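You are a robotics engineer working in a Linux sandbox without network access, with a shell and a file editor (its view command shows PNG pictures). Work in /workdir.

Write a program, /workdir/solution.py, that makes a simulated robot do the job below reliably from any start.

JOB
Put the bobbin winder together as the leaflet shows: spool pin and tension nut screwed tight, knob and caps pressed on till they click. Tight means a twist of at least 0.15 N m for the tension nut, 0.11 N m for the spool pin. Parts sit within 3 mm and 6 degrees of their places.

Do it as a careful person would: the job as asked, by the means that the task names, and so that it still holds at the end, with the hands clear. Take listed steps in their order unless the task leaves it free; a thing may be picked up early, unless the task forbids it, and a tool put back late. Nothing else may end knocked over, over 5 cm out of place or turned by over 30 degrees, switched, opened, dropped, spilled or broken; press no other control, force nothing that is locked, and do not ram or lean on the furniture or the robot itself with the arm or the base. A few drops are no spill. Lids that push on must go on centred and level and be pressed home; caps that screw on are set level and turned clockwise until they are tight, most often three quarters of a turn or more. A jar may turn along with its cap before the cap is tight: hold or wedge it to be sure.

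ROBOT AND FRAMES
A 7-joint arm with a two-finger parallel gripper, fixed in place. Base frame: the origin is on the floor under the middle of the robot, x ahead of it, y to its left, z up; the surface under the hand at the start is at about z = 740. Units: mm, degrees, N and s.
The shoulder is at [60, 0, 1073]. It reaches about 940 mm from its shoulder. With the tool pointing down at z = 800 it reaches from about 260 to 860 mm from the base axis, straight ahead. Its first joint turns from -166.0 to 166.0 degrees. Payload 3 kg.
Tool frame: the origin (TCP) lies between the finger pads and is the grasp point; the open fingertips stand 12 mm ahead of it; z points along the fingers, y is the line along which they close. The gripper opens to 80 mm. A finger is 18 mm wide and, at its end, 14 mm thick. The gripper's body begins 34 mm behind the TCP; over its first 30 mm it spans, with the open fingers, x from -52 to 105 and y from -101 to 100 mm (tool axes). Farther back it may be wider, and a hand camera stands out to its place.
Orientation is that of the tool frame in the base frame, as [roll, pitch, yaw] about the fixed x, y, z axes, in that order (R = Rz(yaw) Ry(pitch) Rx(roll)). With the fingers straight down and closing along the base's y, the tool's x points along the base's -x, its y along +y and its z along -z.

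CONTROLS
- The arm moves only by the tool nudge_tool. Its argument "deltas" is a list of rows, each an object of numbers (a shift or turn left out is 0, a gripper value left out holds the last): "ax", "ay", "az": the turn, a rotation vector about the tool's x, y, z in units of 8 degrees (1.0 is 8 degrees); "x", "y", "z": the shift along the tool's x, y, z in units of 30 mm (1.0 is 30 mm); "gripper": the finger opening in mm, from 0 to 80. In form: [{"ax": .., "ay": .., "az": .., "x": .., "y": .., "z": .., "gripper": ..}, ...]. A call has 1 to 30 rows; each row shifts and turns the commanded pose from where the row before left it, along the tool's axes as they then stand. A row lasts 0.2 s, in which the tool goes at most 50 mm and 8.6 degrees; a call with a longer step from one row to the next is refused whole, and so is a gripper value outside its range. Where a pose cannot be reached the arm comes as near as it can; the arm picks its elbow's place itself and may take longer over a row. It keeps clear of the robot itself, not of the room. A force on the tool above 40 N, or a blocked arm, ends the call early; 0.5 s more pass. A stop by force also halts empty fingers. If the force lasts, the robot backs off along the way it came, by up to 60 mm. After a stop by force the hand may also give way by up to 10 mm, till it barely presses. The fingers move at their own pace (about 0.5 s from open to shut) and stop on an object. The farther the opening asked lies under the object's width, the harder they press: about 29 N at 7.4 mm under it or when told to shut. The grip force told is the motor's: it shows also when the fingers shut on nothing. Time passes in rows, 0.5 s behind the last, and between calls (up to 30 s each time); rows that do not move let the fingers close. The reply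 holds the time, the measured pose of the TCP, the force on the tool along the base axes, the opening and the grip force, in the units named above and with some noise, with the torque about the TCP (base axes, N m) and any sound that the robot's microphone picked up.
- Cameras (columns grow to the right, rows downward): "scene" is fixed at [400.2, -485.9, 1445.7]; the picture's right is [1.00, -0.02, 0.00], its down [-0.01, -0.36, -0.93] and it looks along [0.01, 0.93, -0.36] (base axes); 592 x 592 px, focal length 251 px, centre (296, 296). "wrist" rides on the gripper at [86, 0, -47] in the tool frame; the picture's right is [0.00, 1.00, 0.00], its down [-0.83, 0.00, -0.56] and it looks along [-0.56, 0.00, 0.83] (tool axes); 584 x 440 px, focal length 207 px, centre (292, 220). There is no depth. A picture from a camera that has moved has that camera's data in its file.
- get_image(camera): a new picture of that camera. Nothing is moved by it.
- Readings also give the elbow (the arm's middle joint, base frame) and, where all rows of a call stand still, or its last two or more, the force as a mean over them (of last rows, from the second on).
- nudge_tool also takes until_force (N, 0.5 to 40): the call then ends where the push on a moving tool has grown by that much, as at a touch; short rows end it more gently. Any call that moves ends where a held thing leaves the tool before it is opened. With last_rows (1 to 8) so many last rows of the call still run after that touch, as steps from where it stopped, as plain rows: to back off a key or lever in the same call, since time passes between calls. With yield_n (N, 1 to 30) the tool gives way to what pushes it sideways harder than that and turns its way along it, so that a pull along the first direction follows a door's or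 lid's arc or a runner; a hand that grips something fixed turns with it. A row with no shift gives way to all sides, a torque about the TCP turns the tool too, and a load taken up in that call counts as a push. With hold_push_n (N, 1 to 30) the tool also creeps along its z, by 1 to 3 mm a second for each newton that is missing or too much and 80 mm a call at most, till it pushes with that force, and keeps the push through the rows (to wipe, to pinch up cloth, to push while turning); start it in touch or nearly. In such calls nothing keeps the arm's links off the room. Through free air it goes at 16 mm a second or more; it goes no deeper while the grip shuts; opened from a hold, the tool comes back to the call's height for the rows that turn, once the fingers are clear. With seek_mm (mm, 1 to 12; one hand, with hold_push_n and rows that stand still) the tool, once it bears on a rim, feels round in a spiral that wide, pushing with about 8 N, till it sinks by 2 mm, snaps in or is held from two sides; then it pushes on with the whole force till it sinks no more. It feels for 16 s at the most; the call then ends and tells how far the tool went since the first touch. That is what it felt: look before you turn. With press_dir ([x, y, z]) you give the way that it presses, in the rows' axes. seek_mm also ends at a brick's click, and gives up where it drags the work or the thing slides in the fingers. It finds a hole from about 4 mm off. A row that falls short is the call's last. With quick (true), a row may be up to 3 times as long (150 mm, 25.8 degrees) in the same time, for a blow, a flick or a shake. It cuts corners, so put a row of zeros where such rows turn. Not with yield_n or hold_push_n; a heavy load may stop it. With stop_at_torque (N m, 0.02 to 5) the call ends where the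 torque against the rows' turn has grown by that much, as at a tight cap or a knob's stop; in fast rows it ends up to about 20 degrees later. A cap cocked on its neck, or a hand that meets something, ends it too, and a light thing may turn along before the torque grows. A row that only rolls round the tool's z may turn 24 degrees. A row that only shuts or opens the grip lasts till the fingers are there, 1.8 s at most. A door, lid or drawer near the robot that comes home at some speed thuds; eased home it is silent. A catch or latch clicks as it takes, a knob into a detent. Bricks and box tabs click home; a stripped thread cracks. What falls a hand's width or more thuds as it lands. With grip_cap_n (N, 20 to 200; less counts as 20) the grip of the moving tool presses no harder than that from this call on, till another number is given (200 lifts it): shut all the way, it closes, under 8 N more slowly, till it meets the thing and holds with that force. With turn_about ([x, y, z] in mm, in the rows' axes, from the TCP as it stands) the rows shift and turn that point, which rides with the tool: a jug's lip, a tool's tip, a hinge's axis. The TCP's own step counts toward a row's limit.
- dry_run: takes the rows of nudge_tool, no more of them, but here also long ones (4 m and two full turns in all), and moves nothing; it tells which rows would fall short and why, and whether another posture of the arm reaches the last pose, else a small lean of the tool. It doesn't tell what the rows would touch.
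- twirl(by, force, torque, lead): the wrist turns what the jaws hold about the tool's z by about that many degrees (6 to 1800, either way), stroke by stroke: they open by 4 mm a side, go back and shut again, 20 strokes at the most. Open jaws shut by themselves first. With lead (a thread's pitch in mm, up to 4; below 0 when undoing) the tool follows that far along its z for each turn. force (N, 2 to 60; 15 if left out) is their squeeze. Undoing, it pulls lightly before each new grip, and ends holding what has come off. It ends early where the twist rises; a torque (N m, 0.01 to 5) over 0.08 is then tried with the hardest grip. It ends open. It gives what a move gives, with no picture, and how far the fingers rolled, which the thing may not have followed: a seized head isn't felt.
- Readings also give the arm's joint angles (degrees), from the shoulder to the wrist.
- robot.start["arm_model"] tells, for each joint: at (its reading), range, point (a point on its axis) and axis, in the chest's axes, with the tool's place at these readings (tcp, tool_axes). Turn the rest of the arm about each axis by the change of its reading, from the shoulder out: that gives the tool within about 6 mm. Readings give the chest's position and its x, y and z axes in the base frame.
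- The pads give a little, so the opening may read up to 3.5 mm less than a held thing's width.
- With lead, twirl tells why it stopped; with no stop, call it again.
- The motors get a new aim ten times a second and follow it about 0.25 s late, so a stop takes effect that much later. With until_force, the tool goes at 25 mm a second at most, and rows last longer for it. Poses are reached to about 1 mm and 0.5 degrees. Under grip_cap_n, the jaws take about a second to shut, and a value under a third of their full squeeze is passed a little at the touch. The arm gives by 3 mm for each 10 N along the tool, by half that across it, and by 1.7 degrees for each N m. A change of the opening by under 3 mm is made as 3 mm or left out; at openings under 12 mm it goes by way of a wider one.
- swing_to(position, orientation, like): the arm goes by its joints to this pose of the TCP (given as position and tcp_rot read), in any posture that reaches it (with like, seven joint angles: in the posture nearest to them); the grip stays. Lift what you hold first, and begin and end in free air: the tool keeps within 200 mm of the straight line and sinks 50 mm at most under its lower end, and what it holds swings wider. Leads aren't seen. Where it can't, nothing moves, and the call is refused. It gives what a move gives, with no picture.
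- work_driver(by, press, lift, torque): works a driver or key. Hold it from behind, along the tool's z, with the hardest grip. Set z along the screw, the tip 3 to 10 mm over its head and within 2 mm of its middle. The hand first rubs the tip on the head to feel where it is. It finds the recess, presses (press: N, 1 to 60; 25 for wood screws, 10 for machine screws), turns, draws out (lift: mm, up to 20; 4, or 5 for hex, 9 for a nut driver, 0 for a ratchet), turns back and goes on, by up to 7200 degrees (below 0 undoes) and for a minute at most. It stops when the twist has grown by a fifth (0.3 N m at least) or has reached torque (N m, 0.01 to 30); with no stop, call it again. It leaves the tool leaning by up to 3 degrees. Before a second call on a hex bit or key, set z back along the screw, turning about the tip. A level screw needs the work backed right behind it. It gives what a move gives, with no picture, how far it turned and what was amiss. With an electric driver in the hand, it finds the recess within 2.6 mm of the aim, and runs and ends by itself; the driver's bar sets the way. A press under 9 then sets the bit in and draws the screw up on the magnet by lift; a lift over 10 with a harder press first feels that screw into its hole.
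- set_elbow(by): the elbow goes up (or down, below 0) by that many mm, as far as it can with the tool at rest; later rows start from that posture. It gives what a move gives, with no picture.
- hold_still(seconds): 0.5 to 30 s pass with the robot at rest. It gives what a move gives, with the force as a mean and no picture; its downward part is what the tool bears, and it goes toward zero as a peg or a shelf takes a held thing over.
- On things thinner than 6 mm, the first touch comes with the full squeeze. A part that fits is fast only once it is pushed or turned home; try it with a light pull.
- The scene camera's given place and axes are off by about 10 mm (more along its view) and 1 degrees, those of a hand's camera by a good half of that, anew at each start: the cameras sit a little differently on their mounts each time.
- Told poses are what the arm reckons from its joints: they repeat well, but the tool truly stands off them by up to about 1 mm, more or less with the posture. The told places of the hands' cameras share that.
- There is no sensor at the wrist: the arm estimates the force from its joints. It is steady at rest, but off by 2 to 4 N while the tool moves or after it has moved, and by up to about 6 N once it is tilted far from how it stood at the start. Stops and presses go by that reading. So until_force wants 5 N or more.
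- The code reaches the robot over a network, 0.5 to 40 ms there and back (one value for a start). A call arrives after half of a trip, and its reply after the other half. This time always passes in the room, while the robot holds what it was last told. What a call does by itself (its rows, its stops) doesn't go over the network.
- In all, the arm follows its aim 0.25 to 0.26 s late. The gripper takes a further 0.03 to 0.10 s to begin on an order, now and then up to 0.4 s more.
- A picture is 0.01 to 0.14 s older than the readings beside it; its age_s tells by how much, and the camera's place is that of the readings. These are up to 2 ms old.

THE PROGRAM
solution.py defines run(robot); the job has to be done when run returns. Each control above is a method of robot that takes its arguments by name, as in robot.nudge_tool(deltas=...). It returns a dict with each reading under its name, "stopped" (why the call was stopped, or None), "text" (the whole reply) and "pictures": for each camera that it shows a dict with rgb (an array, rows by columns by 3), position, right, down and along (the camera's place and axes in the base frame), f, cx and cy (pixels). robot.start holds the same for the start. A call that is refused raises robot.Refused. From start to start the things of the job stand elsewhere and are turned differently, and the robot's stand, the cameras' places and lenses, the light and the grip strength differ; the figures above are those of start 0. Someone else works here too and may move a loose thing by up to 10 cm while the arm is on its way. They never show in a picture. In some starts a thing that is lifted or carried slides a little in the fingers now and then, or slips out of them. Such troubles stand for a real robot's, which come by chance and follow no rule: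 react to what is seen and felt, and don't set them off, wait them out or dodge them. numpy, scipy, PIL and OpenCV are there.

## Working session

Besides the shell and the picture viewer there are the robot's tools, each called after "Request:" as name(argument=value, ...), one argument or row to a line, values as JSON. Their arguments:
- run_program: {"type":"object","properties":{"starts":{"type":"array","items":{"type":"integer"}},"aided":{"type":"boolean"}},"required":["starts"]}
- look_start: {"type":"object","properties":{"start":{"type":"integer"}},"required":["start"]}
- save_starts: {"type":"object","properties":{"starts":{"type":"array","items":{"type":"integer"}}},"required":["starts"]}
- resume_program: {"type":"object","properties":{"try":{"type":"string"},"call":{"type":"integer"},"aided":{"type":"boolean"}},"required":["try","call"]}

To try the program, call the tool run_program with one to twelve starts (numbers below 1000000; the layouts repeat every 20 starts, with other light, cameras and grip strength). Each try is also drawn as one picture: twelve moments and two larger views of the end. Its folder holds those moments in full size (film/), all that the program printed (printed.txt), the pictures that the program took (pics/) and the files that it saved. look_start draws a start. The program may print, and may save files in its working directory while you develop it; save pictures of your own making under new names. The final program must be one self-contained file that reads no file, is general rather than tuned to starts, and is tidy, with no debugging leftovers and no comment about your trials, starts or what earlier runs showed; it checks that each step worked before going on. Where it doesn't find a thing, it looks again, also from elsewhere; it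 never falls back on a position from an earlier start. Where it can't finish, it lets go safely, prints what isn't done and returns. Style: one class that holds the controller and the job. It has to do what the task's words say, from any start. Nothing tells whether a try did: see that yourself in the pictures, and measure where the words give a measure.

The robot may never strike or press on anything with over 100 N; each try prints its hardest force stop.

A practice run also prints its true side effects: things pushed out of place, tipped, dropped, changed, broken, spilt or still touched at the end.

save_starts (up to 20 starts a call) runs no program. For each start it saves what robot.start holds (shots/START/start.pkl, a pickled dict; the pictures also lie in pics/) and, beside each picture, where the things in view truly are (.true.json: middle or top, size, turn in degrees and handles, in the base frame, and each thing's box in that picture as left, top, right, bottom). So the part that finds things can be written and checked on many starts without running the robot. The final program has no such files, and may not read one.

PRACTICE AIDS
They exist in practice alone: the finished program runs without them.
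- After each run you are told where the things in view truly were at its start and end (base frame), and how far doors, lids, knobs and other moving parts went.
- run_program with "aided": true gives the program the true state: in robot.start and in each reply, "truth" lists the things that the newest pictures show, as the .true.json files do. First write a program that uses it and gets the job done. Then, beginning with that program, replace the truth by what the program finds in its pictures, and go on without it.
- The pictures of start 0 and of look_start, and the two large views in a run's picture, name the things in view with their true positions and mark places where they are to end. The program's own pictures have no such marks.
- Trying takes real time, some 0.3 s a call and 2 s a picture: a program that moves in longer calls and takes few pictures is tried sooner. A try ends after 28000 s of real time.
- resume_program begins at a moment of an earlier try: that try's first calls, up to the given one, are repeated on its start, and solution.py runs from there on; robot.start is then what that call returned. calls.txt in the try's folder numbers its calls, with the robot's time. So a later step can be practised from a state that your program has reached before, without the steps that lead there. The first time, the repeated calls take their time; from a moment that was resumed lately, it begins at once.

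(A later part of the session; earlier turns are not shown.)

```bash
cd /workdir; cat src/i_job.py
```

```text
# ---------------------------------------------------------------------------- the controller and the job

ATTEMPTS = 8
ARM_GIVE = 0.3  # mm per N along the tool
WRIST_MIDDLE = -45.0
WRIST_TO_TCP = 210.0
FOREARM_LEAN = 32.0
FOREARM_LEAN_BY_WRIST = vec(0.102, 0.115, -62.5)  # per mm from the base, per mm of height, and an offset
STILL = {"x": 0.0}
CALIBRATION_POSES = (((0, 110, 200), 90, 22), ((-90, 110, 185), 40, 10), ((-50, 125, 215), 0, 0),
                     ((0, 100, 235), 90, -20), ((50, 125, 215), 180, 0), ((90, 110, 185), 140, 10),
                     ((0, 110, 160), 90, 0), ((60, -10, 150), 90, 0), ((-60, -10, 150), 90, 0))
SURVEY_SPOTS = ((-120, 45), (-240, 45), (-240, -85), (-120, -85), (0, -85), (120, -85), (240, -85), (240, 45),
                (120, 45), (0, 45))


class WinderAssembly:
    """Finds the kit and its parts, and fits them one by one. A RuntimeError is a mishap worth another attempt."""

    def __init__(self, robot):
        self.robot = robot
        self.kit = pose((0, 0, 0))  # the kit frame in the robot's frame; all other poses are in the kit frame
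        self.plate = pose((0, 0, 0))
        self.crank = 0.0  # the wheel's turn on the plate
        self.loose, self.fitted = [], []  # sightings of parts; steps whose parts are on their posts
        self.mistakes = []  # sightings that a closer look has shown to be false
        self.held = self.taken_from = self.wood = None
        self.least_width = 0.0  # under this opening, the held part is gone
        self.clarity = 1.0  # the support that a true fit of the plate has with this camera
        self.clicked = False
        self.note(robot.start)
        view = make_view(robot.start["pictures"]["wrist"], self.kit)
        self.mount = np.r_[(view.eye - self.tool.origin) @ view.axes, 0, 0, 0]

    # ---- moving

    def note(self, reply):
        self.reply, self.width = reply, reply["width"]
        axes = Rotation.from_euler("xyz", reply["tcp_rot"], degrees=True).as_matrix()
        self.tool = relative(self.kit, pose(reply["position"], axes))
        for sound in str(reply.get("heard")).split(", "):
            self.clicked = sound in ("snap", "click") or self.clicked and sound != "pop"
        return reply["stopped"]

    def rows(self, way, pace, turn_pace=8.0):
        """Rows for nudge_tool that lead through the poses in straight lines."""
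        rows, last = [], self.tool
        for goal in way:
            start, leg = last, relative(last, goal)
            count = int(max(np.linalg.norm(leg.origin) / pace, np.linalg.norm(spin_of(leg.axes)) / turn_pace)) + 1
            for share in np.arange(1, count + 1) / count:
                at = toward(start, goal, share)
                row, last = relative(last, at), at
                rows.append(dict(zip(("x", "y", "z", "ax", "ay", "az"),
                                     np.r_[row.origin / 30, spin_of(row.axes) / 8].tolist())))
        return rows

    def nudge(self, rows, **options):
        """Runs rows, and tells why they were stopped if they were."""
        for first in range(0, len(rows), 30):
            stopped = self.note(self.robot.nudge_tool(deltas=rows[first:first + 30], **options))
            if self.held and self.width < self.least_width:
                raise RuntimeError(f"the {self.held.name} has slipped in the fingers")
            if stopped:
                return stopped

    def glide(self, *way, pace=40):
        """Moves through free air."""
        stopped = self.nudge(self.rows(way, pace) + [STILL] * 2)
        error = relative(self.tool, way[-1])
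        if stopped or np.linalg.norm(error.origin) > 10 or np.linalg.norm(spin_of(error.axes)) > 5:
            raise RuntimeError(f"the arm fell short of its aim ({stopped or 'out of reach'})")

    def feel(self, goal, force=7, pace=1.0):
        """Moves to a pose unless something is in the way, and tells whether it got there."""
        for _ in range(5):
            before = self.tool.origin
            if not self.nudge(self.rows([goal], pace), until_force=force):
                return True
            if np.linalg.norm(self.tool.origin - before) < 0.7:
                break
        return False

    def settle(self, goal):
        """Takes out what is left of the error at a pose."""
        for _ in range(4):
            error = relative(self.tool, goal)
            if abs(error.origin).max() < 0.45 and abs(spin_of(error.axes)).max() < 0.4:
                return
            self.glide(compose(self.tool, pose(error.origin * 0.7, error.axes)))

    def grip(self, width):
        if abs(self.width - width) > 1.5:
            self.note(self.robot.nudge_tool(deltas=[{"gripper": float(width)}, STILL]))

    def bearing(self, tool):
        """The direction in which a tool pose lies from the robot."""
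        return heading(tool.origin - inverse(self.kit).origin)

    def wrist_cost(self, tool):
        """Grows steeply toward the ends of the last joint's turn, both at a pose and with the hand swung down,
        and as the wrist bends back toward its stop."""
        forearm = hand_axes(self.bearing(tool), FOREARM_LEAN)[:, 2] @ tool.axes
        turns = vec(heading(forearm * (-1, 1, 1)), self.bearing(tool) - yaw_of(tool))
        off_middle = abs(wrap(turns - WRIST_MIDDLE)).max()
        wrist = tool.origin - WRIST_TO_TCP * tool.axes[:, 2]
        outward = (wrist - inverse(self.kit).origin) * (1, 1, 0)
        forearm_lean = FOREARM_LEAN_BY_WRIST @ (np.linalg.norm(outward), wrist[2], 1)
        bent_back = 90 - angle_between(tool.axes[:, 2], unit(outward)) - forearm_lean
        return 0.1 * (off_middle / 150) ** 2 + (max(off_middle - 135, 0) / 20) ** 2 + (max(bent_back - 13, 0) / 7) ** 2

    def crossing(self, goal, height, count=12):
        """Poses from over the tool to over goal, no lower than height, turning the way that the wrist allows."""
        ends = []
        for tool, about in ((self.tool, -self.reply["joint angles"][6]), (goal, -WRIST_MIDDLE)):
            about += self.bearing(tool)
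            swing = spin_of(upright_to(-tool.axes[:, 2]))
            ends.append(np.r_[tool.origin[:2], max(tool.origin[2], height), about + wrap(yaw_of(tool) - about), swing])
        return [pose(p[:3], spun(p[4:]) @ hand_axes(p[3])) for p in np.linspace(*ends, count)]

    def free_crossing(self, goal):
        """The lowest crossing that keeps the hand, and what it holds, clear of everything."""
        boxes, things = self.boxes(), self.obstacles()
        for height in range(60, 260, 15):
            way = self.crossing(goal, height, 24)
            if all(hand_room(tool, boxes, things).min() > 12 for tool in way):
                break
        return way

    def is_twisted(self):
        """Whether the shoulder or the wrist has turned over: the arm then soon runs into its stops."""
        joints = self.reply["joint angles"]
        return joints[1] < -35 or abs(joints[4]) > 110

    def unwind(self):
        """Swings the arm back into its usual posture, high over the work."""
        self.nudge(self.rows([raised(self.tool, 250 - self.tool.origin[2])], 20))
        goal = compose(self.kit, pose((0, -30, 330), hand_axes(90)))
        self.note(self.robot.swing_to(position=goal.origin.tolist(),
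                                      orientation=Rotation.from_matrix(goal.axes).as_euler("xyz", True).tolist(),
                                      like=[float(heading(goal.origin)), 0, 0, 120, 0, 55, 0]))

    def travel(self, goal):
        """Goes to a pose; if the arm twists itself or meets its stops on the way, once more from its usual posture."""
        try:
            self.cross_to(goal)
            if not self.is_twisted():
                return
        except RuntimeError:
            if self.reply["stopped"] or self.held and self.width < self.least_width:
                raise
        self.unwind()
        self.cross_to(goal)

    def cross_to(self, goal):
        """Goes up, across and down to a pose. The elbow drifts as the hand turns, and is raised again on the way."""
        way = self.free_crossing(goal)
        for leg in (way[:1], way[2::3], [goal]):
            move = relative(self.tool, leg[-1])
            if np.linalg.norm(move.origin) + np.linalg.norm(spin_of(move.axes)) > 1.5:
                self.glide(*leg, pace=30 if self.held else 45)
            _, shoulder, upper_arm = self.reply["joint angles"][:3]
            if leg[-1] is way[-1] and abs(upper_arm) > 25 and shoulder > 15:
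                self.note(self.robot.set_elbow(by=200))

    def first_in_reach(self, options, limit=np.inf):
        """Of (cost, tool poses, ...) options under a limit, the cheapest whose poses the arm reaches from above."""
        refused = []
        for option in sorted((option for option in options if option[0] < limit), key=lambda option: option[0]):
            turns = np.array([tool.axes for tool in option[1]])
            if all(abs(turns - other).max() > 0.12 for other in refused):
                ways = [self.crossing(tool, 130, 6) + [tool] for tool in option[1]]
                if not any("would fall short" in self.robot.dry_run(deltas=self.rows(way, 400, 90)) for way in ways):
                    return option
                refused.append(turns)

    def best_of(self, options):
        option = self.first_in_reach(options)
        if not option:
            raise RuntimeError("there is no room for the hand")
        return option[1:]

    # ---- what stands where

    def unfitted(self):
        return [step for step in STEPS if step not in self.fitted]

    def seat_of(self, step):
        """The pose on the plate in which a step's part ends."""
        wheel = pose(AXLE.at, turn(UP, self.crank))
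        foot = place(wheel, CRANK_PIN.at * (1, 1, 0)) if step.post is CRANK_PIN else step.post.at
        return pose(foot + UP * step.seat, wheel.axes)

    def over_seat(self, step, height):
        """The pose of a step's part on its post, with its bottom at a height over the plate."""
        return raised(compose(self.plate, self.seat_of(step)), height - step.seat)

    def solids(self):
        """The posts and the fitted parts, as they stand on the plate."""
        stack = [(step.part, self.seat_of(step).origin) for step in self.fitted]
        stack += [(CRANK_PIN, place(self.seat_of(WHEEL), CRANK_PIN.at))] * (WHEEL in self.fitted)
        return [*POSTS, *(shape(*solid.profile, at=at) for solid, at in stack)]

    def fitted_parts(self):
        return [thing(step.name, self.over_seat(step, step.seat)) for step in self.fitted]

    def obstacles(self, but=None):
        """Points on the posts and on the parts that are not in the hand."""
        parts = self.fitted_parts() + [seen for seen in self.loose if seen is not but]
        return np.concatenate([place(self.plate, POST_SKINS), *map(points_of, parts)])

    def boxes(self):
        """The hand as it is now, with what it holds."""
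        if not self.held:
            return hand_boxes(self.width)
        points = points_of(self.held)
        return np.r_[hand_boxes(self.width), [[points.min(0), points.max(0)]]]

    # ---- looking

    def look(self):
        picture = self.robot.get_image(camera="wrist")["pictures"]["wrist"]
        view = make_view(picture, self.kit, self.tool, self.width)
        apply_mount(view, self.mount)
        view.clear = clear_of_hand(view, 2)
        if self.held:
            blot(view.clear, view, place(self.tool, points_of(self.held)))
        return view

    def look_at(self, point, yaw, sideways):
        """A near view of a point from as low as there is room, with the camera so far to the side of it."""
        boxes, things, options = self.boxes(), self.obstacles(), []
        for swing in (0, 30, -30, 60, -60, 120, -120):
            axes = hand_axes(yaw + swing)
            for height in range(35, 160, 10):
                tool = pose(point + UP * height + axes[:, 0] * (sideways - CAMERA[0]), axes)
                if hand_room(tool, boxes, things).min() > 14:
                    options.append((height / 100 + abs(swing) / 200 + self.wrist_cost(tool), [tool]))
                    break
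        self.travel(self.best_of(options)[0][0])
        return self.look()

    def adopt_frame(self, kit):
        self.kit = kit
        self.note(self.reply)

    def find_kit(self):
        """Finds the plate roughly: in the first pictures, or else by looking about from above."""
        robot_frame = pose((0, 0, 0))
        views = [make_view(picture, robot_frame) for picture in self.robot.start["pictures"].values()]
        score, kit = max(map(match_plate, views), key=lambda match: match[0])
        self.glide(raised(self.tool, max(BOARD_Z + 350 - self.tool.origin[2], 1)))
        lookouts = [pose(turn(UP, way) @ (500, 0, BOARD_Z), turn(UP, way - 90)) for way in (50, 15, 85, -20, -55)]
        for guess in [kit, *lookouts] if score > 0.25 else lookouts:
            self.adopt_frame(guess)
            self.glide(*self.crossing(pose((0, 0, 350), hand_axes(90)), 0))
            score, kit = match_plate(make_view(self.robot.get_image(camera="wrist")["pictures"]["wrist"], robot_frame))
            if score > 0.5:
                return self.adopt_frame(kit)
        raise RuntimeError("the winder's base plate is nowhere to be seen")

    def calibrate(self):
        """Learns the wrist camera's mount from views of the leaflet, and then the exact kit frame."""
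        views = []
        for lift in (0, 25, 50):
            for at, yaw, lean in CALIBRATION_POSES:
                self.glide(pose(at + UP * lift, hand_axes(yaw, lean)))
                views.append(self.look())
            self.mount, error = calibrate_mount(views, self.mount)
            plate, support = fit_plate(POSTS, self.plate, views)
            if error < 0.2 and support > 0.35:
                self.wood, self.clarity = wood_colour(views), support
                return self.adopt_frame(compose(self.kit, pose(plate.origin, turn(UP, heading(plate.axes[:, 0])))))
        raise RuntimeError("the views of the leaflet and the plate do not agree")

    def find_plate_again(self):
        """The board slides more easily than the plate does on it: moves the kit frame along with the plate."""
        views = []
        for spot in ((-30, -40, 150), (-30, 45, 150)):
            self.travel(pose(spot, hand_axes(90)))
            views.append(self.look())
        self.follow_plate(views, reach=35)
        twist = heading(self.plate.axes[:, 0])
        move = pose(self.plate.origin * (1, 1, 0), turn(UP, twist - np.clip(twist, -1.5, 1.5)))
        self.plate = relative(move, self.plate)
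        self.adopt_frame(compose(self.kit, move))

    def survey(self, attempt=0):
        """Finds the loose parts, from other places at each further attempt."""
        yaw, shift = ((90, (0, 0)), (60, (-25, 20)), (120, (25, -15)), (150, (-30, 10)))[attempt % 4]
        views = []
        for spot in SURVEY_SPOTS:
            self.travel(pose((*np.add(spot, shift), 150), hand_axes(yaw)))
< truncated lines 296-414 >
...0, 86), (80, 86)):
            top = np.r_[middle_of(seen)[:2], points_of(seen)[:, 2].max()]
            views.append(self.look_at(top, 90 if swing is None else yaw_of(self.tool) + swing, sideways))
            if len(views) > 1:
                exact = measure_part(seen, views, others, self.wood)
                if not exact:
                    self.mistakes.append(seen)
                    raise RuntimeError(f"the {seen.name} is not where it was")
                seen.at = exact.at
                if refit(seen, views[-1:], (0.1,) * 6).score < exact.score / 2:
                    del views[0]  # the part may have moved between the pictures
                elif tilt_of(seen.at) < 0.5:
                    break
        if PARTS[seen.name].extras:
            seen.at = find_crank(seen.at, CRANK_PIN, views, range(0, 360, 8))[0]

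    def take(self, seen, way, at, width):
        """Grips a part, which then has the pose at, with the tool at the way's first pose, and lifts it."""
        part, tool = PARTS[seen.name], way[0]
        by_touch = part.band[1] < 3
        near = withdrawn(tool, max(points_of(seen)[:, 2].max() + 18 - tool.origin[2], 15))
        self.grip(width)
        self.travel(near)
        self.settle(near)
        self.feel(withdrawn(tool, 4), pace=2.5)
        self.feel(raised(tool, -2.5 if by_touch else 0), 6, 0.5)
        if self.tool.origin[2] > tool.origin[2] + 2.5:
            raise RuntimeError(f"something is in the way of the {seen.name}")
        self.grip(0)
        self.least_width = part.girth * 0.8 - 1
        if not self.least_width < self.width < width - 3:
            self.mistakes += [seen] * bool(seen.score < 0.45)
            raise RuntimeError(f"the fingers have missed the {seen.name}")
        error = relative(self.tool, tool)
        error = pose(error.origin * (1, 0, not by_touch), spun(spin_of(error.axes) * (0, 1, 0)))
        self.loose = [other for other in self.loose if other is not seen]
        self.held, self.taken_from = thing(seen.name, compose(error, relative(tool, at))), self.tool
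        self.glide(withdrawn(self.tool, 20), pace=10)

    def set_down(self, tool):
        """Lowers the held part till it touches, with the tool at about that pose, and lets go of it."""
        self.travel(withdrawn(tool, 25))
        self.feel(withdrawn(tool, 4), pace=2.5)
        self.feel(raised(tool, -1.5), 6, 0.5)
        self.loose.append(thing(self.held.name, compose(self.tool, self.held.at)))
        self.let_go()

    def make_room(self, seen):
        """Moves the neighbour that is in a part's way, or else the fallen part itself; tells whether it could."""
        def cost_without(other):
            return min((option[0] for option in self.grasps(seen, holds_for_moving, other)), default=np.inf)

        near = [other for other in self.loose if other is not seen and 10 < PARTS[other.name].height
                and np.linalg.norm(middle_of(other) - middle_of(seen)) < 130]
        bar = cost_without(None) - 1
        for other in [other for other in near if cost_without(other) < bar] + [seen] * bool(tilt_of(seen.at) > 25):
            if other is not seen:
                self.measure(other)
            option = self.first_in_reach(self.ways_to_better_spot(other))
            if option:
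                self.take(other, *option[1:])
                self.set_down(option[1][1])
                return True
        return False

    def drag(self, seen):
        """Slides a part out into the open under the shut fingertips, where they find no room to take it."""
        part, things, options = PARTS[seen.name], self.obstacles(but=seen), []
        starts = sorted(((cost + self.cost_of(tool, 0, things), tool) for cost, tool in fingertips_on(seen)),
                        key=lambda start: start[0])
        for later, shift in slides(seen, things)[:24]:
            at = laid_on_ground(part, middle_of(seen) + shift, heading(seen.at.axes[:, 2]), rest_of(seen))
            later += min([5] + [grasp[0] for grasp in self.grasps(thing(seen.name, at), holds_for_moving, seen)])
            for cost, tool in starts[:12]:
                way = [shifted(tool, shift * share) for share in np.linspace(0, 1, 7)]
                options.append((later + max(cost, *(self.cost_of(at, 0, things) for at in way[1:])), way[::6], shift))
        (tool, _), shift = self.best_of(options)
        self.grip(0)
        self.travel(raised(tool, 20))
        self.feel(raised(tool, -4), 6)
        pressing = raised(self.tool, -8 * ARM_GIVE)
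        self.nudge(self.rows([pressing, shifted(pressing, shift)], 3.6))
        self.nudge(self.rows([raised(self.tool, 35)], 15))
        seen.at = shifted(seen.at, shift)

    def fetch(self, step):
        """Takes up the step's part in a way that suits its post, after making room for that if need be."""
        for bearable in (3, 3.5, 4, 5, 6, np.inf):
            sightings = [seen for seen in self.loose if seen.name == step.name]
            if not sightings:
                raise RuntimeError(f"the {step.name} is not to be seen")
            seen = max(sightings, key=lambda seen: seen.score)
            self.measure(seen)
            ways = self.with_seating(seen, self.grasps(seen, holds_for_post))
            option = self.first_in_reach(ways, bearable)
            if option or not self.make_room(seen):
                option = option or self.first_in_reach(ways, max(bearable, 6))
                if option:
                    return self.take(seen, *option[1:])
                self.drag(seen)
        raise RuntimeError("there is no room for the hand")

    def let_go(self):
        """Opens the fingers a little and draws them up and off."""
        self.held = None
        self.grip(min(self.width + 11, 80))
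        self.nudge(self.rows([withdrawn(self.tool, 35)], 15))

    def insert(self, step):
        """Slides the held part down its post and lets go of it."""
        tool = self.best_of(self.seatings(step, self.held.at, self.obstacles()))[0][0]
        upright = compose(tool, self.held.at).axes

        def carrying(height):
            return compose(pose(self.over_seat(step, height).origin, upright), inverse(self.held.at))

        def height():
            return place(self.tool, self.held.at.origin)[2] - self.over_seat(step, 0).origin[2]

        views = [self.look_at(self.over_seat(step, step.entry).origin, yaw_of(tool), 15)]
        self.travel(carrying(step.entry + 16))
        views.append(self.look())
        self.follow_plate(views)
        self.follow_held(views[-1])
        self.fitted.append(step)
        entered = step.entry - min((step.entry - step.rest) / 2, 5)
        if self.feel(carrying(step.entry + 3), pace=2):
            self.settle(carrying(step.entry + 3))
            self.feel(carrying(step.rest - 1.5))
        if height() > entered:
            self.nudge([STILL] * 5, hold_push_n=8, seek_mm=4, press_dir=(-self.tool.axes[2]).tolist())
            self.feel(raised(self.tool, min(step.rest - 1.5 - height(), -1)))
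        if height() > entered:
            self.fitted.remove(step)
            raise RuntimeError(f"the {step.name} does not go on its post")
        self.let_go()

    def put_on(self, step):
        """Gets a part onto its post and sees that it is there."""
        if step not in self.fitted:
            self.fetch(step)
            self.insert(step)
        if self.gap_under(step) is None:
            self.fitted.remove(step)
            raise RuntimeError(f"the {step.name} is not on its post")

    def free_hand(self):
        """Puts back what is still in the fingers, and opens them."""
        if self.held and self.width > 2:
            self.least_width = 2
            self.set_down(self.taken_from)
        else:
            self.let_go()
        self.grip(80)

    def inspect(self, last):
        """Sees which parts, up to the last step's, are on their posts: one that falls may well land there,
        and one that nothing holds down may be knocked off."""
        covered = []
        for step in STEPS[STEPS.index(last)::-1]:
            is_fast = step.finish and step in self.fitted and step is not last
            if not is_fast and not any(post is step.post for post in covered):
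                on_post = self.gap_under(step) is not None
                self.fitted = [other for other in self.fitted if other is not step] + [step] * on_post
            covered += [step.post] * (step in self.fitted)

    def take_stock(self, step, attempt):
        """Finds everything again after a mishap."""
        self.find_plate_again()
        self.inspect(step)
        self.survey(attempt)

    # ---- making a part fast

    def go_over(self, point, width, lean=0.0, sweep=(0,), yaws=range(0, 360, 10)):
        """Brings the TCP down to a point on the assembly, with room to turn through the sweep; gives its poses."""
        things, options = self.obstacles(), []
        for yaw in yaws:
            way = [pose(point, hand_axes(yaw + swing, lean)) for swing in sweep]
            cost = max(self.cost_of(tool, width, things) for tool in way)
            options.append((cost + abs(wrap(yaw - yaw_of(self.tool))) / 2000, way))
        way = self.best_of(options)[0]
        self.grip(width)
        self.travel(raised(way[0], 30))
        self.settle(raised(way[0], 30))
        if not self.feel(way[0], pace=2.5):
            raise RuntimeError("something is in the way of the fingers")
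        self.settle(way[0])
        return way

    def align(self):
        """The wheel turns freely: brings its crank back in line with the plate by shutting the fingers on it there."""
        if abs(self.crank) > 2.5:
            height = KNOB.part.grip if KNOB in self.fitted else FINGERTIP + 3
            self.go_over(place(self.plate, AXLE.at + CRANK_PIN.at + UP * (WHEEL.seat + height)), 56,
                         yaws=(0, 180, 15, -15, 165, 195))
            self.grip(0)
            self.let_go()
            self.crank = 0.0
            if self.gap_under(WHEEL) is None or abs(self.crank) > 4:
                raise RuntimeError("the crank does not point along the plate")

    def press(self, step):
        """Presses a part with the shut fingertips till it clicks and is down. The arm gives like a spring,
        so each stroke aims deeper than the last to press harder."""
        home = place(self.over_seat(step, step.seat), UP * (step.part.height + FINGERTIP))
        tool = self.go_over(home + UP * (step.rest - step.seat + 4), 0)[0]
        for depth in (14, 17, 19, 21, 24, 28):
            self.nudge(self.rows([raised(self.tool, -depth)], 1.5) + [STILL] * 4)
            gap = self.tool.origin[2] - home[2]
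            self.nudge(self.rows([raised(self.tool, depth)], 5))
            self.glide(tool, pace=5)
            if self.clicked and gap < 1.2:
                break
        self.glide(raised(self.tool, 25), pace=15)
        if gap > (2.6 if self.clicked else 0.5):
            raise RuntimeError(f"the {step.name} has not clicked home")

    def run_down(self, step, force, torque):
        """Twirls a part down its thread till it stops with about that twist."""
        gap = self.gap_under(step)
        start = self.over_seat(step, step.rest if gap is None else step.seat + gap)
        self.go_over(place(start, UP * step.part.grip), step.part.girth + 12)
        for _ in range(7):
            stopped = self.note(self.robot.twirl(by=900, force=force, torque=torque, lead=1.0))
            if stopped:
                break
        self.glide(raised(self.tool, 45), pace=15)
        gap = self.gap_under(step)
        if not stopped or gap is None or gap > 1.5:
            raise RuntimeError(f"the {step.name} is not screwed down")
        return stopped

    def screw_by_rim(self, step):
        if "torque asked for" not in self.run_down(step, 20, 0.25):
            raise RuntimeError(f"the fingers slip on the {step.name}")

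    def screw_by_shaft(self, step):
        """The thin shaft slips in the pads before it is tight, so the last of the turn is given at the knurl."""
        self.run_down(step, 25, 0.07)
        way = self.go_over(place(self.over_seat(step, step.seat), UP * 16.5), 36, -47, (0, -14, -28))
        self.grip(0)
        stopped = self.nudge(self.rows(way[2:], 5, 1.5), stop_at_torque=0.15)
        if wrap(yaw_of(self.tool) - yaw_of(way[1])) > 1:  # the torque is told only roughly: half the turn is the least
            self.nudge(self.rows(way[1:2], 5, 1.5))
        self.let_go()
        if not stopped:
            raise RuntimeError(f"the {step.name} has not come tight")

    # ---- the job

    def catch_up(self, step):
        """Puts back any part that has come off and is due before a step's."""
        for due in STEPS[:STEPS.index(step)]:
            if due not in self.fitted:
                self.carry_out(due)

    def carry_out(self, step):
        finishes = {"press": self.press, "screw by the rim": self.screw_by_rim,
                    "screw by the shaft": self.screw_by_shaft}
        self.catch_up(step)
        self.put_on(step)
        if step.finish:
            finishes[step.finish](step)

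    def check_over(self, last):
        """The last look: every part is still on its post, and the crank points along the plate."""
        self.catch_up(last)
        self.inspect(last)
        if self.unfitted():
            raise RuntimeError(f"the {self.unfitted()[0].name} has come off")
        self.gap_under(KNOB)
        self.align()

    def persist(self, action, step):
        """Tries an action till it works, freeing the hand and taking stock after each mishap."""
        self.clicked, self.mistakes = False, []
        for attempt in range(ATTEMPTS):
            try:
                if attempt:
                    self.free_hand()
                    self.take_stock(step, attempt)
                return action(step)
            except (RuntimeError, self.robot.Refused) as mishap:
                print(f"{step.name}: {mishap}")
        raise RuntimeError(f"no way was found to fit the {step.name}")

    def retire(self):
        """Takes the hand clear of the work, empty."""
        try:
            self.free_hand()
            self.travel(pose((0, -60, 220), hand_axes(90)))
        except (RuntimeError, self.robot.Refused):
            self.let_go()

    def assemble(self):
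        to_do = list(STEPS)
        try:
            self.find_kit()
            self.calibrate()
            self.survey()
            while to_do:
                self.persist(self.carry_out, to_do[0])
                self.persist(lambda _: self.align(), to_do.pop(0))
            self.persist(self.check_over, STEPS[-1])
            print("The bobbin winder is assembled.")
        except (RuntimeError, self.robot.Refused) as failure:
            print(f"Stopped: {failure}. Not done: {', '.join(step.name for step in to_do) or 'the last check'}.")
        self.retire()


def run(robot):
    WinderAssembly(robot).assemble()
```

```bash
cd /workdir; ls runs/035_start26635 runs/035_start26635/film; wc -l runs/035_start26635/calls.txt; tail -70 runs/035_start26635/calls.txt | awk '{printf "%s %s %s | ", $1,$2,$4}'; echo; echo; tail -70 runs/035_start43397/calls.txt | awk '{printf "%s %s %s | ", $1,$2,$4}'; echo;echo; tail -70 runs/035_start640/calls.txt | awk '{printf "%s %s %s | ", $1,$2,$4}'; echo; echo;  tail -70 runs/035_start1861/calls.txt | awk '{printf "%s %s %s | ", $1,$2,$4}'; sed -n 290,420p src/i_job.py
```

```text
runs/035_start26635:
calls.txt
film
film.png
pics
printed.txt
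solution.py

runs/035_start26635/film:
00_0s.png
01_35s.png
02_95s.png
03_139s.png
04_201s.png
05_313s.png
06_433s.png
07_707s.png
08_851s.png
09_1025s.png
10_1294s.png
11_1453s.png
776 runs/035_start26635/calls.txt
707 1347.8 get_image | 708 1350.3 nudge_tool | 709 1350.3 get_image | 710 1353.6 nudge_tool | 711 1354.7 nudge_tool | 712 1355.8 nudge_tool | 713 1356.9 nudge_tool | 714 1360.0 nudge_tool | 715 1361.5 nudge_tool | 716 1362.6 nudge_tool | 717 1363.7 nudge_tool | 718 1363.7 dry_run | 719 1363.8 get_image | 720 1363.8 dry_run | 721 1366.3 nudge_tool | 722 1366.3 get_image | 723 1368.0 dry_run | 724 1369.3 nudge_tool | 725 1370.5 nudge_tool | 726 1373.0 nudge_tool | 727 1374.1 nudge_tool | 728 1375.2 nudge_tool | 729 1376.3 nudge_tool | 730 1379.2 nudge_tool | 731 1380.3 nudge_tool | 732 1381.4 nudge_tool | 733 1382.5 nudge_tool | 734 1383.6 nudge_tool | 735 1386.9 nudge_tool | 736 1388.0 nudge_tool | 737 1389.1 nudge_tool | 738 1392.8 nudge_tool | 739 1394.1 nudge_tool | 740 1395.2 nudge_tool | 741 1399.1 nudge_tool | 742 1400.4 nudge_tool | 743 1401.5 nudge_tool | 744 1405.8 nudge_tool | 745 1407.3 nudge_tool | 746 1408.4 nudge_tool | 747 1412.4 nudge_tool | 748 1413.9 nudge_tool | 749 1415.6 nudge_tool | 750 1419.2 nudge_tool | 751 1420.9 nudge_tool | 752 1422.8 nudge_tool | 753 1424.1 nudge_tool | 754 1425.4 nudge_tool | 755 1425.5 dry_run | 756 1428.0 nudge_tool | 757 1428.0 get_image | 758 1428.0 dry_run | 759 1430.5 nudge_tool | 760 1430.5 get_image | 761 1432.0 dry_run | 762 1434.6 nudge_tool | 763 1435.7 nudge_tool | 764 1435.7 get_image | 765 1435.7 dry_run | 766 1438.2 nudge_tool | 767 1438.2 get_image | 768 1439.9 dry_run | 769 1442.4 nudge_tool | 770 1442.4 get_image | 771 1442.5 dry_run | 772 1445.0 nudge_tool | 773 1445.0 get_image | 774 1447.7 nudge_tool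 | 775 1451.6 nudge_tool | 776 1452.7 nudge_tool | 

739 1392.2 nudge_tool | 740 1393.9 nudge_tool | 741 1395.8 nudge_tool | 742 1397.0 nudge_tool | 743 1398.5 nudge_tool | 744 1398.6 dry_run | 745 1398.6 dry_run | 746 1399.8 nudge_tool | 747 1402.3 nudge_tool | 748 1402.3 get_image | 749 1404.9 nudge_tool | 750 1404.9 get_image | 751 1408.2 nudge_tool | 752 1411.5 nudge_tool | 753 1412.4 nudge_tool | 754 1413.8 nudge_tool | 755 1414.9 nudge_tool | 756 1416.2 nudge_tool | 757 1416.3 dry_run | 758 1416.3 get_image | 759 1416.3 dry_run | 760 1418.9 nudge_tool | 761 1418.9 get_image | 762 1420.5 dry_run | 763 1422.1 nudge_tool | 764 1423.2 nudge_tool | 765 1425.8 nudge_tool | 766 1428.9 nudge_tool | 767 1430.0 nudge_tool | 768 1433.4 nudge_tool | 769 1434.5 nudge_tool | 770 1435.6 nudge_tool | 771 1439.4 nudge_tool | 772 1440.7 nudge_tool | 773 1441.8 nudge_tool | 774 1445.8 nudge_tool | 775 1447.1 nudge_tool | 776 1448.2 nudge_tool | 777 1451.8 nudge_tool | 778 1453.4 nudge_tool | 779 1455.1 nudge_tool | 780 1459.1 nudge_tool | 781 1460.6 nudge_tool | 782 1462.4 nudge_tool | 783 1465.9 nudge_tool | 784 1467.7 nudge_tool | 785 1469.6 nudge_tool | 786 1470.9 nudge_tool | 787 1472.3 nudge_tool | 788 1472.3 dry_run | 789 1474.8 nudge_tool | 790 1474.9 get_image | 791 1474.9 dry_run | 792 1477.4 nudge_tool | 793 1477.5 get_image | 794 1479.2 dry_run | 795 1481.8 nudge_tool | 796 1482.9 nudge_tool | 797 1482.9 get_image | 798 1482.9 dry_run | 799 1485.5 nudge_tool | 800 1485.5 get_image | 801 1487.1 dry_run | 802 1489.7 nudge_tool | 803 1489.7 get_image | 804 1489.7 dry_run | 805 1492.3 nudge_tool | 806 1492.3 get_image | 807 1495.0 nudge_tool | 808 1498.9 nudge_tool | 

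720 1434.0 dry_run | 721 1435.1 nudge_tool | 722 1436.3 nudge_tool | 723 1440.2 nudge_tool | 724 1441.4 nudge_tool | 725 1443.1 nudge_tool | 726 1445.2 nudge_tool | 727 1446.4 nudge_tool | 728 1447.9 nudge_tool | 729 1448.0 dry_run | 730 1448.1 dry_run | 731 1449.4 nudge_tool | 732 1452.0 nudge_tool | 733 1452.0 get_image | 734 1454.5 nudge_tool | 735 1454.6 get_image | 736 1457.9 nudge_tool | 737 1459.1 nudge_tool | 738 1460.2 nudge_tool | 739 1463.4 nudge_tool | 740 1464.5 nudge_tool | 741 1465.6 nudge_tool | 742 1466.8 nudge_tool | 743 1466.8 dry_run | 744 1469.4 nudge_tool | 745 1469.4 get_image | 746 1469.5 dry_run | 747 1472.0 nudge_tool | 748 1472.1 get_image | 749 1473.6 dry_run | 750 1475.0 nudge_tool | 751 1476.1 nudge_tool | 752 1478.7 nudge_tool | 753 1479.8 nudge_tool | 754 1480.9 nudge_tool | 755 1482.1 nudge_tool | 756 1485.0 nudge_tool | 757 1486.2 nudge_tool | 758 1487.3 nudge_tool | 759 1488.4 nudge_tool | 760 1491.8 nudge_tool | 761 1492.9 nudge_tool | 762 1494.0 nudge_tool | 763 1497.8 nudge_tool | 764 1499.1 nudge_tool | 765 1500.2 nudge_tool | 766 1501.6 nudge_tool | 767 1502.9 nudge_tool | 768 1503.0 dry_run | 769 1505.5 nudge_tool | 770 1505.5 get_image | 771 1505.6 dry_run | 772 1508.1 nudge_tool | 773 1508.2 get_image | 774 1509.9 dry_run | 775 1512.5 nudge_tool | 776 1513.6 nudge_tool | 777 1513.6 get_image | 778 1513.7 dry_run | 779 1516.2 nudge_tool | 780 1516.3 get_image | 781 1517.9 dry_run | 782 1520.5 nudge_tool | 783 1520.5 get_image | 784 1520.6 dry_run | 785 1523.1 nudge_tool | 786 1524.3 nudge_tool | 787 1524.3 get_image | 788 1527.0 nudge_tool | 789 1531.0 nudge_tool | 

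724 1373.7 nudge_tool | 725 1373.8 get_image | 726 1373.8 dry_run | 727 1376.4 nudge_tool | 728 1377.5 nudge_tool | 729 1377.5 get_image | 730 1379.3 dry_run | 731 1380.5 nudge_tool | 732 1381.6 nudge_tool | 733 1384.2 nudge_tool | 734 1385.3 nudge_tool | 735 1387.0 nudge_tool | 736 1389.4 nudge_tool | 737 1390.5 nudge_tool | 738 1391.8 nudge_tool | 739 1391.9 dry_run | 740 1392.0 dry_run | 741 1393.5 nudge_tool | 742 1396.1 nudge_tool | 743 1396.1 get_image | 744 1398.7 nudge_tool | 745 1399.8 nudge_tool | 746 1399.8 get_image | 747 1403.1 nudge_tool | 748 1404.3 nudge_tool | 749 1405.4 nudge_tool | 750 1408.5 nudge_tool | 751 1409.7 nudge_tool | 752 1410.8 nudge_tool | 753 1411.9 nudge_tool | 754 1412.0 dry_run | 755 1412.0 get_image | 756 1412.1 dry_run | 757 1414.6 nudge_tool | 758 1414.6 get_image | 759 1416.3 dry_run | 760 1417.6 nudge_tool | 761 1418.8 nudge_tool | 762 1421.3 nudge_tool | 763 1422.5 nudge_tool | 764 1423.6 nudge_tool | 765 1426.5 nudge_tool | 766 1427.7 nudge_tool | 767 1431.0 nudge_tool | 768 1432.2 nudge_tool | 769 1433.3 nudge_tool | 770 1434.6 nudge_tool | 771 1436.0 nudge_tool | 772 1436.0 dry_run | 773 1438.5 nudge_tool | 774 1438.6 get_image | 775 1438.6 dry_run | 776 1441.2 nudge_tool | 777 1441.2 get_image | 778 1442.8 dry_run | 779 1445.4 nudge_tool | 780 1446.5 nudge_tool | 781 1446.5 get_image | 782 1446.6 dry_run | 783 1449.1 nudge_tool | 784 1449.2 get_image | 785 1450.9 dry_run | 786 1453.4 nudge_tool | 787 1453.4 get_image | 788 1453.5 dry_run | 789 1456.0 nudge_tool | 790 1456.0 get_image | 791 1458.9 nudge_tool | 792 1462.9 nudge_tool | 793 1464.0 nudge_tool |     def survey(self, attempt=0):
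        """Finds the loose parts, from other places at each further attempt."""
        yaw, shift = ((90, (0, 0)), (60, (-25, 20)), (120, (25, -15)), (150, (-30, 10)))[attempt % 4]
        views = []
        for spot in SURVEY_SPOTS:
            self.travel(pose((*np.add(spot, shift), 150), hand_axes(yaw)))
            views.append(self.look())
            describe(views[-1], self.wood)
            hide_known(views[-1], self.fitted_parts())
            for post in POSTS:
                blot(views[-1].open, views[-1], place(self.plate, skin(post)))
        self.loose = find_parts([step.name for step in self.unfitted()], views, self.loose, self.mistakes[-3:])

    def follow_plate(self, views, reach=7):
        """Keeps track of the plate, which is free to slide, and of the wheel's turn on it."""
        plate, support = fit_plate(self.solids(), self.plate, views, 0.6 * self.clarity, reach)
        if support < 0.4 * self.clarity or np.linalg.norm(plate.origin - self.plate.origin) > 2 * reach:
            raise RuntimeError("the plate is not where it was")
        self.plate = plate
        if WHEEL in self.fitted:
            handle = KNOB.part if KNOB in self.fitted else CRANK_PIN
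            wheel, support = find_crank(self.over_seat(WHEEL, WHEEL.seat), handle, views, (0, 8, -8, 16, -16))
            if support > 0.4:
                self.crank = heading(within(self.plate, place(wheel, CRANK_PIN.at)) - AXLE.at)

    def follow_held(self, view):
        """Keeps track of the held part, which may slide in the fingers."""
        near = SimpleNamespace(**vars(view) | {"clear": clear_of_hand(view, 0)})
        guess = compose(self.tool, self.held.at)
        at, support = fit_outline(outline_of([PARTS[self.held.name]]), guess, [near], within(guess, self.tool.origin),
                                  (3, 1, 3, 0.3, 5, 0.01), (6, 4, 3, 2, 1.5, 1.25, 1.25), frame=self.tool.axes)
        if support < 0.22:
            self.mistakes.append(thing(self.held.name, compose(self.taken_from, self.held.at)))
            raise RuntimeError(f"what is in the fingers does not look like the {self.held.name}")
        if support > 0.5 and np.linalg.norm(at.origin - guess.origin) > 2:
            self.held.at = relative(self.tool, at)

    def gap_under(self, step):
        """How far a step's part stands over its seat, by near views; None if they do not show it on its post."""
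        self.grip(80)
        top = place(self.over_seat(step, step.seat), UP * step.part.height)
        views = [self.look_at(top, yaw_of(self.tool), 86)]
        views.append(self.look_at(top - UP * 20, yaw_of(self.tool), 125))
        self.follow_plate(views)
        fits = [refit(thing(step.name, self.over_seat(step, height)), views, (1, 1, 2, 1, 1, 0.01))
                for height in np.arange(step.seat, step.rest + 4, 3)]
        best = max(fits, key=lambda fit: fit.score)
        gap = best.at.origin[2] - self.over_seat(step, step.seat).origin[2]
        return gap if best.score > 0.5 * self.clarity and gap > -1.7 else None

    # ---- fetching a part and putting it on its post

    def cost_of(self, tool, width, things):
        return way_in_cost(tool, width, things) + self.wrist_cost(tool)

    def seatings(self, step, held, things):
        """(cost, [tool pose]) options for bringing a part, held like that, down on its post."""
        target = self.over_seat(step, step.rest + (3 if abs(held.axes[2, 2]) < 0.98 else 1))
        tools = [compose(pose(target.origin, target.axes @ turn(UP, spin)), inverse(held))
                 for spin in ((0,) if step.part.extras else range(0, 360, 10))]
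        options = [(self.cost_of(tool, step.part.girth + 10, things), [tool]) for tool in tools]
        shut = hand_boxes(step.part.girth - 1)
        return [(cost if cost < np.inf and hand_room(way[0], shut, things)[1] > 0.5 else np.inf, way)
                for cost, way in options]

    def grasps(self, seen, holds_of, but=None):
        """(cost, [tool pose], part pose, opening) options for taking a part, cheapest first."""
        holds = [(*hold, at) for at in readings(seen) for hold in holds_of(PARTS[seen.name], at)]
        things, options, least = self.obstacles(but), [], np.inf
        for cost, tool, gripped, span, at in sorted(holds, key=lambda hold: hold[0]):
            if cost > least + 1.2:
                break
            for play, extra in ((12, 0), (7, 0.3)):
                total = cost + extra + self.cost_of(tool, span + play, things)
                if total < np.inf and (gripped is at or slides_free(seen.name, at, gripped, self.obstacles(seen))):
                    options.append((total, [tool], gripped, span + play))
                    least = min(least, total)
        return sorted(options, key=lambda option: option[0])

    def with_seating(self, seen, options):
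        """(cost, [tool pose], part pose, ...) options, each with the cost added of going on to the part's post."""
        step = next(step for step in self.unfitted() if step.name == seen.name)
        things, costs, whole = self.obstacles(but=seen), {}, []
        for cost, way, at, *rest in options:
            held = relative(way[0], at)
            kind = tuple(np.round(np.r_[held.axes[:, 2] * 30, held.origin[2] / 6])) + (cost,) * len(step.part.extras)
            if kind not in costs:
                costs[kind] = min(option[0] for option in self.seatings(step, held, things))
            whole.append((cost + costs[kind], way, at, *rest))
        return whole

    def better_spots(self, seen, rest):
        """(cost, pose) of the places on the board where a part, let go in that pose to settle at the tilt rest,
        is then easiest to take."""
        part, things, tilt = PARTS[seen.name], self.obstacles(but=seen), tilt_of(seen.at)
        release, options = rest + 18 * (tilt > rest + 45), []
        for spot, way in product(open_spots(things, 6), range(0, 360, 30)):
            at, dropped = laid_on_ground(part, spot, way, rest), laid_on_ground(part, spot, way, release)
            holds = holds_across(part, at, (rest - 42, rest - 26)) if rest else holds_from_above(part, at)[::4]
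            options += [(cost + self.cost_of(tool, span + 12, things), [tool], at, dropped)
                        for cost, tool, _, span in holds]
        options = [option for option in options if option[0] < np.inf]
        spots = {}
        for (cost, *_), (whole, *_, dropped) in zip(options, self.with_seating(seen, options)):
            spots.setdefault(id(dropped), []).append((min(whole, cost + 5), dropped))
        return sorted((min(spot, key=lambda way: way[0]) for spot in spots.values()), key=lambda spot: spot[0])[:20]

    def ways_to_better_spot(self, seen):
        """Grasps with a second tool pose that lays a part down, or stands it up, where it is easier to take."""
        things, tilt, options = self.obstacles(but=seen), tilt_of(seen.at), []
        rest = rest_of(seen)
        spots = self.better_spots(seen, rest)
        if rest and tilt < 135:
            spots += [(cost + 2, target) for cost, target in self.better_spots(seen, 0)]
        for (cost, way, at, width), (later, target) in product(self.grasps(seen, holds_for_moving)[:40], spots):
            tool = compose(target, relative(at, way[0]))
            if tilt_of(tool) > 115:
                options.append((cost + later + self.cost_of(raised(tool, 1), width, things), way + [tool], at, width))
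        return options

    def measure(self, seen):
        """Puts a loose part's exact pose, from near views, in the place of its rough one."""
        others, views = [other for other in self.loose if other is not seen] + self.fitted_parts(), []
        self.grip(80)
        for swing, sideways in ((None, 15), (0, 86), (80, 86)):
            top = np.r_[middle_of(seen)[:2], points_of(seen)[:, 2].max()]
            views.append(self.look_at(top, 90 if swing is None else yaw_of(self.tool) + swing, sideways))
            if len(views) > 1:
                exact = measure_part(seen, views, others, self.wood)
                if not exact:
                    self.mistakes.append(seen)
```

```bash
cd /workdir; cat build.sh; cat dev/debug.py; cat dev/mkresume.py
```

```text
#!/bin/sh
cd /workdir
if [ "$1" = final ]; then cat src/*.py > solution.py; else cat src/*.py dev/debug.py $1 > solution.py; fi
python3 -c "import ast;ast.parse(open('solution.py').read())" && wc -l solution.py


# ---- practice-only logging
import pickle as _pk, time as _t, traceback as _tb
np.set_printoptions(precision=2,suppress=True,linewidth=220)
_T0=_t.time(); _L=open('log.txt','w'); _V=[]; _S=SimpleNamespace(n=0,w=None,stack=[],truth={},snaps=[])
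def log(*a): print(*a,file=_L,flush=True)
def _p(p): return '%s yaw %.0f lean %.0f'%(p.origin,yaw_of(p),180-tilt_of(p))
class _R:
    def __init__(s,r): s.r=r; s.start=r.start; s.Refused=r.Refused
    def __getattr__(s,name):
        def f(**k):
            o=getattr(s.r,name)(**k); _S.n+=1; w=_S.w
            if name=='dry_run':
                if 'would fall short' in o: log('    dry',o['text'][:150])
            elif name=='get_image':
                for t in o.get('truth') or []: _S.truth.setdefault(t['name'],{})[0]=t
                _S.last=o.get('truth')
            else:
                x={a:b for a,b in o.items() if a not in('stopped','text','clock','position','tcp_rot','contact_force','wrist_torque','width','gripper_force','joint angles','elbow','pictures','truth','chest position','chest axes',"joints allow a turn about the tool's z of",'mean force','stops so far') and not a.startswith('stopped in')}
                kk={a:b for a,b in k.items() if a not in('deltas','press_dir')}
                g=k.get('deltas',[{}])[0].get('gripper')
                if kk or x or o['stopped'] or g is not None or abs(o['contact_force'][2])>12: log('    #%d t%.0f'%(_S.n,o['clock']),name[:5],kk or '','' if g is None else 'g%.0f'%g,within(w.kit,o['position']),'F',o['contact_force'],'Tz',o['wrist_torque'][2],'w',o['width'],(o['stopped'] or '').replace('the force on the tool changed by as much as was asked','F').split(';')[0][:70],x or '')
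            return o
        return f
def _wrap(name,show=None,pre=None):
    f=getattr(WinderAssembly,name)
    def g(s,*a,**k):
        _S.stack.append(name); t=_t.process_time()
        if pre: pre(s,*a,**k)
        try: r=f(s,*a,**k)
        except Exception as e:
            if len(_S.stack)==1 or not hasattr(e,'seen'): log('!! #%d'%_S.n,name,repr(e)); e.seen=1
            raise
        finally: _S.stack.pop()
        if show: show(s,r,_t.process_time()-t,*a,**k)
        return r
    setattr(WinderAssembly,name,g)
def _fn(name,show):
    f=globals()[name]
    def g(*a,**k):
        r=f(*a,**k); show(r,*a,**k); return r
    globals()[name]=g
def _look(s,v,t):
    v.n=_S.n; _V.append(dict(n=_S.n,tag='/'.join(_S.stack),step=getattr(_S,'step',''),rgb=v.rgb.astype(np.uint8),f=v.f,centre=v.centre,tool=v.tool,width=v.width,eye=v.eye,axes=v.axes,told_axes=v.told_axes,clear=v.clear,held=s.held and thing(s.held.name,s.held.at),plate=s.plate,crank=s.crank,fitted=[STEPS.index(x) for x in s.fitted],truth=_S.last,kit=s.kit,loose=[thing(x.name,x.at,x.score) for x in s.loose]))
def _head(s,step=WHEEL,*a):
    if _S.stack[-1]=='align' and abs(s.crank)<=2.5: return
    _S.step=step.name; log('==',_S.stack[-1],step.name,'#%d t%.0f real %.0f'%(_S.n,s.reply['clock'],_t.time()-_T0))
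    _S.snaps.append((_S.n,_S.stack[-1],[x is _S.cur for x in STEPS].index(True),_pk.dumps({k:([STEPS.index(x) for x in v] if k=='fitted' else v) for k,v in vars(s).items() if k not in('robot','reply')})))
    _dump()
def _dump():
    w=_S.w
    _pk.dump(dict(views=_V,kit=w.kit,wood=w.wood,snaps=_S.snaps),open('rec.pkl','wb')) if getattr(_S,'final',0) else None
_co=WinderAssembly.persist
def _carry(s,action,step): _S.cur=step; _co(s,action,step)
WinderAssembly.persist=_carry
_wrap('look',_look)
for _n in('put_on','align','press','screw_by_rim','screw_by_shaft','take_stock','check_over'): _wrap(_n,pre=_head)
_wrap('unwind',lambda s,r,t:log('  unwound',s.reply['joint angles']),pre=lambda s:log('  unwind',_p(s.tool),s.reply['joint angles']))
for _n in('measure','fetch','insert','run_down','find_kit'): _wrap(_n)
_wrap('calibrate',lambda s,r,t:log('kit',s.kit.origin,heading(s.kit.axes[:,0]),'mount',s.mount,'q %.2f'%_S.pq,'#%d'%_S.n))
_wrap('survey',lambda s,r,t,*a:log('survey #%d'%_S.n,'; '.join('%s %.0f,%.0f t%.0f %.2f'%(x.name.split()[-1],*middle_of(x)[:2],tilt_of(x.at),x.score) for x in s.loose)))
_wrap('take',pre=lambda s,seen,way,at,wd:log('  grasp',seen.name,_p(way[0]),'in part',within(at,way[0].origin),'open %.0f'%wd,'room',hand_room(way[0],hand_boxes(wd),s.obstacles())))
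_wrap('drag',pre=lambda s,seen:log('  drag',seen.name,middle_of(seen)),show=lambda s,r,t,seen:log('  dragged to',middle_of(seen)))
_wrap('find_plate_again',lambda s,r,t:log('  kit',s.kit.origin,heading(s.kit.axes[:,0])))
_wrap('set_down',pre=lambda s,tool:log('  set down',_p(tool)))
_wrap('with_seating',lambda s,r,t,*a:log('  direct cost %.2f (%.0fs)'%(min([o[0] for o in r],default=np.inf),t)))
_wrap('ways_to_better_spot',lambda s,r,t,*a:log('  move cost %.2f (%.0fs)'%(min([o[0] for o in r],default=np.inf),t)))
_wrap('settle',lambda s,r,t,g:log('    settled',g.origin-s.tool.origin,_p(g),'q',*[round(q) for q in s.reply['joint angles']]))
_wrap('follow_plate',lambda s,r,t,v,**k:log('  plate',s.plate.origin,'%.2f crank %.1f q %.2f (%.0fs)'%(heading(s.plate.axes[:,0]),s.crank,_S.pq,t)))
_fn('fit_plate',lambda r,*a:setattr(_S,'pq',r[1]))
_wrap('gap_under',lambda s,r,t,step:log('  gap',r and round(r,2),'q',_S.q[-len(np.arange(step.seat,step.rest+4,3)):],step.name.split()[-1]))
def _pre_held(s,v): _S.h=s.held.at
_wrap('follow_held',lambda s,r,t,v:log('  held',_S.h.origin,'fit',within(s.tool,_S.fit.origin),'tilt %.1f'%angle_between(_S.h.axes[:,2],_S.fit.axes[:,2]@s.tool.axes),'q',_S.q[-1],'ADOPTED' if s.held.at is not _S.h else ''),pre=_pre_held)
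_wrap('let_go',pre=lambda s:s.held and log('  bottom at %.1f'%(place(s.tool,s.held.at.origin)[2]-PLATE)))
def _fit(r,*a,**k): _S.fit=r[0]; _S.qs=(getattr(_S,'qs',[])+[round(float(r[1]),2)])[-6:]; _S.q=_S.qs
_fn('fit_outline',_fit)
_fn('measure_part',lambda r,seen,*a:log('  measured',r and (r.at.origin,'tilt %.1f head %.0f q %.2f'%(tilt_of(r.at),heading(r.at.axes[:,2]),r.score),'moved',middle_of(r)-middle_of(seen))))
def run(robot):
    w=_S.w=WinderAssembly.__new__(WinderAssembly)
    try:
        if 'RESUME' in globals(): RESUME(w,_R(robot))
        else: w.__init__(_R(robot)); w.assemble()
    except Exception: log(_tb.format_exc()); print(_tb.format_exc()[-600:])
    finally:
        log('end #%d t%.0f'%(_S.n,w.reply['clock']))
        _S.final=1; _dump()
# usage: mkresume.py run_start call [last step index]
import sys,pickle,base64,subprocess,glob
run,call=sys.argv[1],int(sys.argv[2]); last=int(sys.argv[3]) if len(sys.argv)>3 else 12
d=pickle.load(open(glob.glob('/workdir/runs/%s*/rec.pkl'%run)[0],'rb'))
n,phase,idx,state=[s for s in d['snaps'] if s[0]==call][0]
open('/workdir/dev/_resume.py','w').write('''
def RESUME(w,robot):
    import base64
    st=_pk.loads(base64.b64decode(%r)); st['fitted']=[STEPS[i] for i in (range(st['fitted']) if isinstance(st['fitted'],int) else st['fitted'])]; w.robot=robot
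    w.least_width=0; w.mistakes=[]; w.clarity=0.6; vars(w).update(st); _S.last=None; _S.n=%d; w.note(robot.start)
    phase=%r; i=%d; _S.cur=STEPS[i]
    try:
        if phase in('recover','take_stock'): w.free_hand(); w.take_stock(STEPS[i],1)
        for step in STEPS[i:%d]: w.persist(w.carry_out,step); w.persist(lambda _:w.align(),step)
        w.persist(w.check_over,step) if step is STEPS[-1] else 0
        print('resume done')
    except RuntimeError as e: print('Stopped',e)
    w.retire()
'''%(base64.b64encode(state),call,phase,idx,last+1))
subprocess.run(['/workdir/build.sh','dev/_resume.py'])
```

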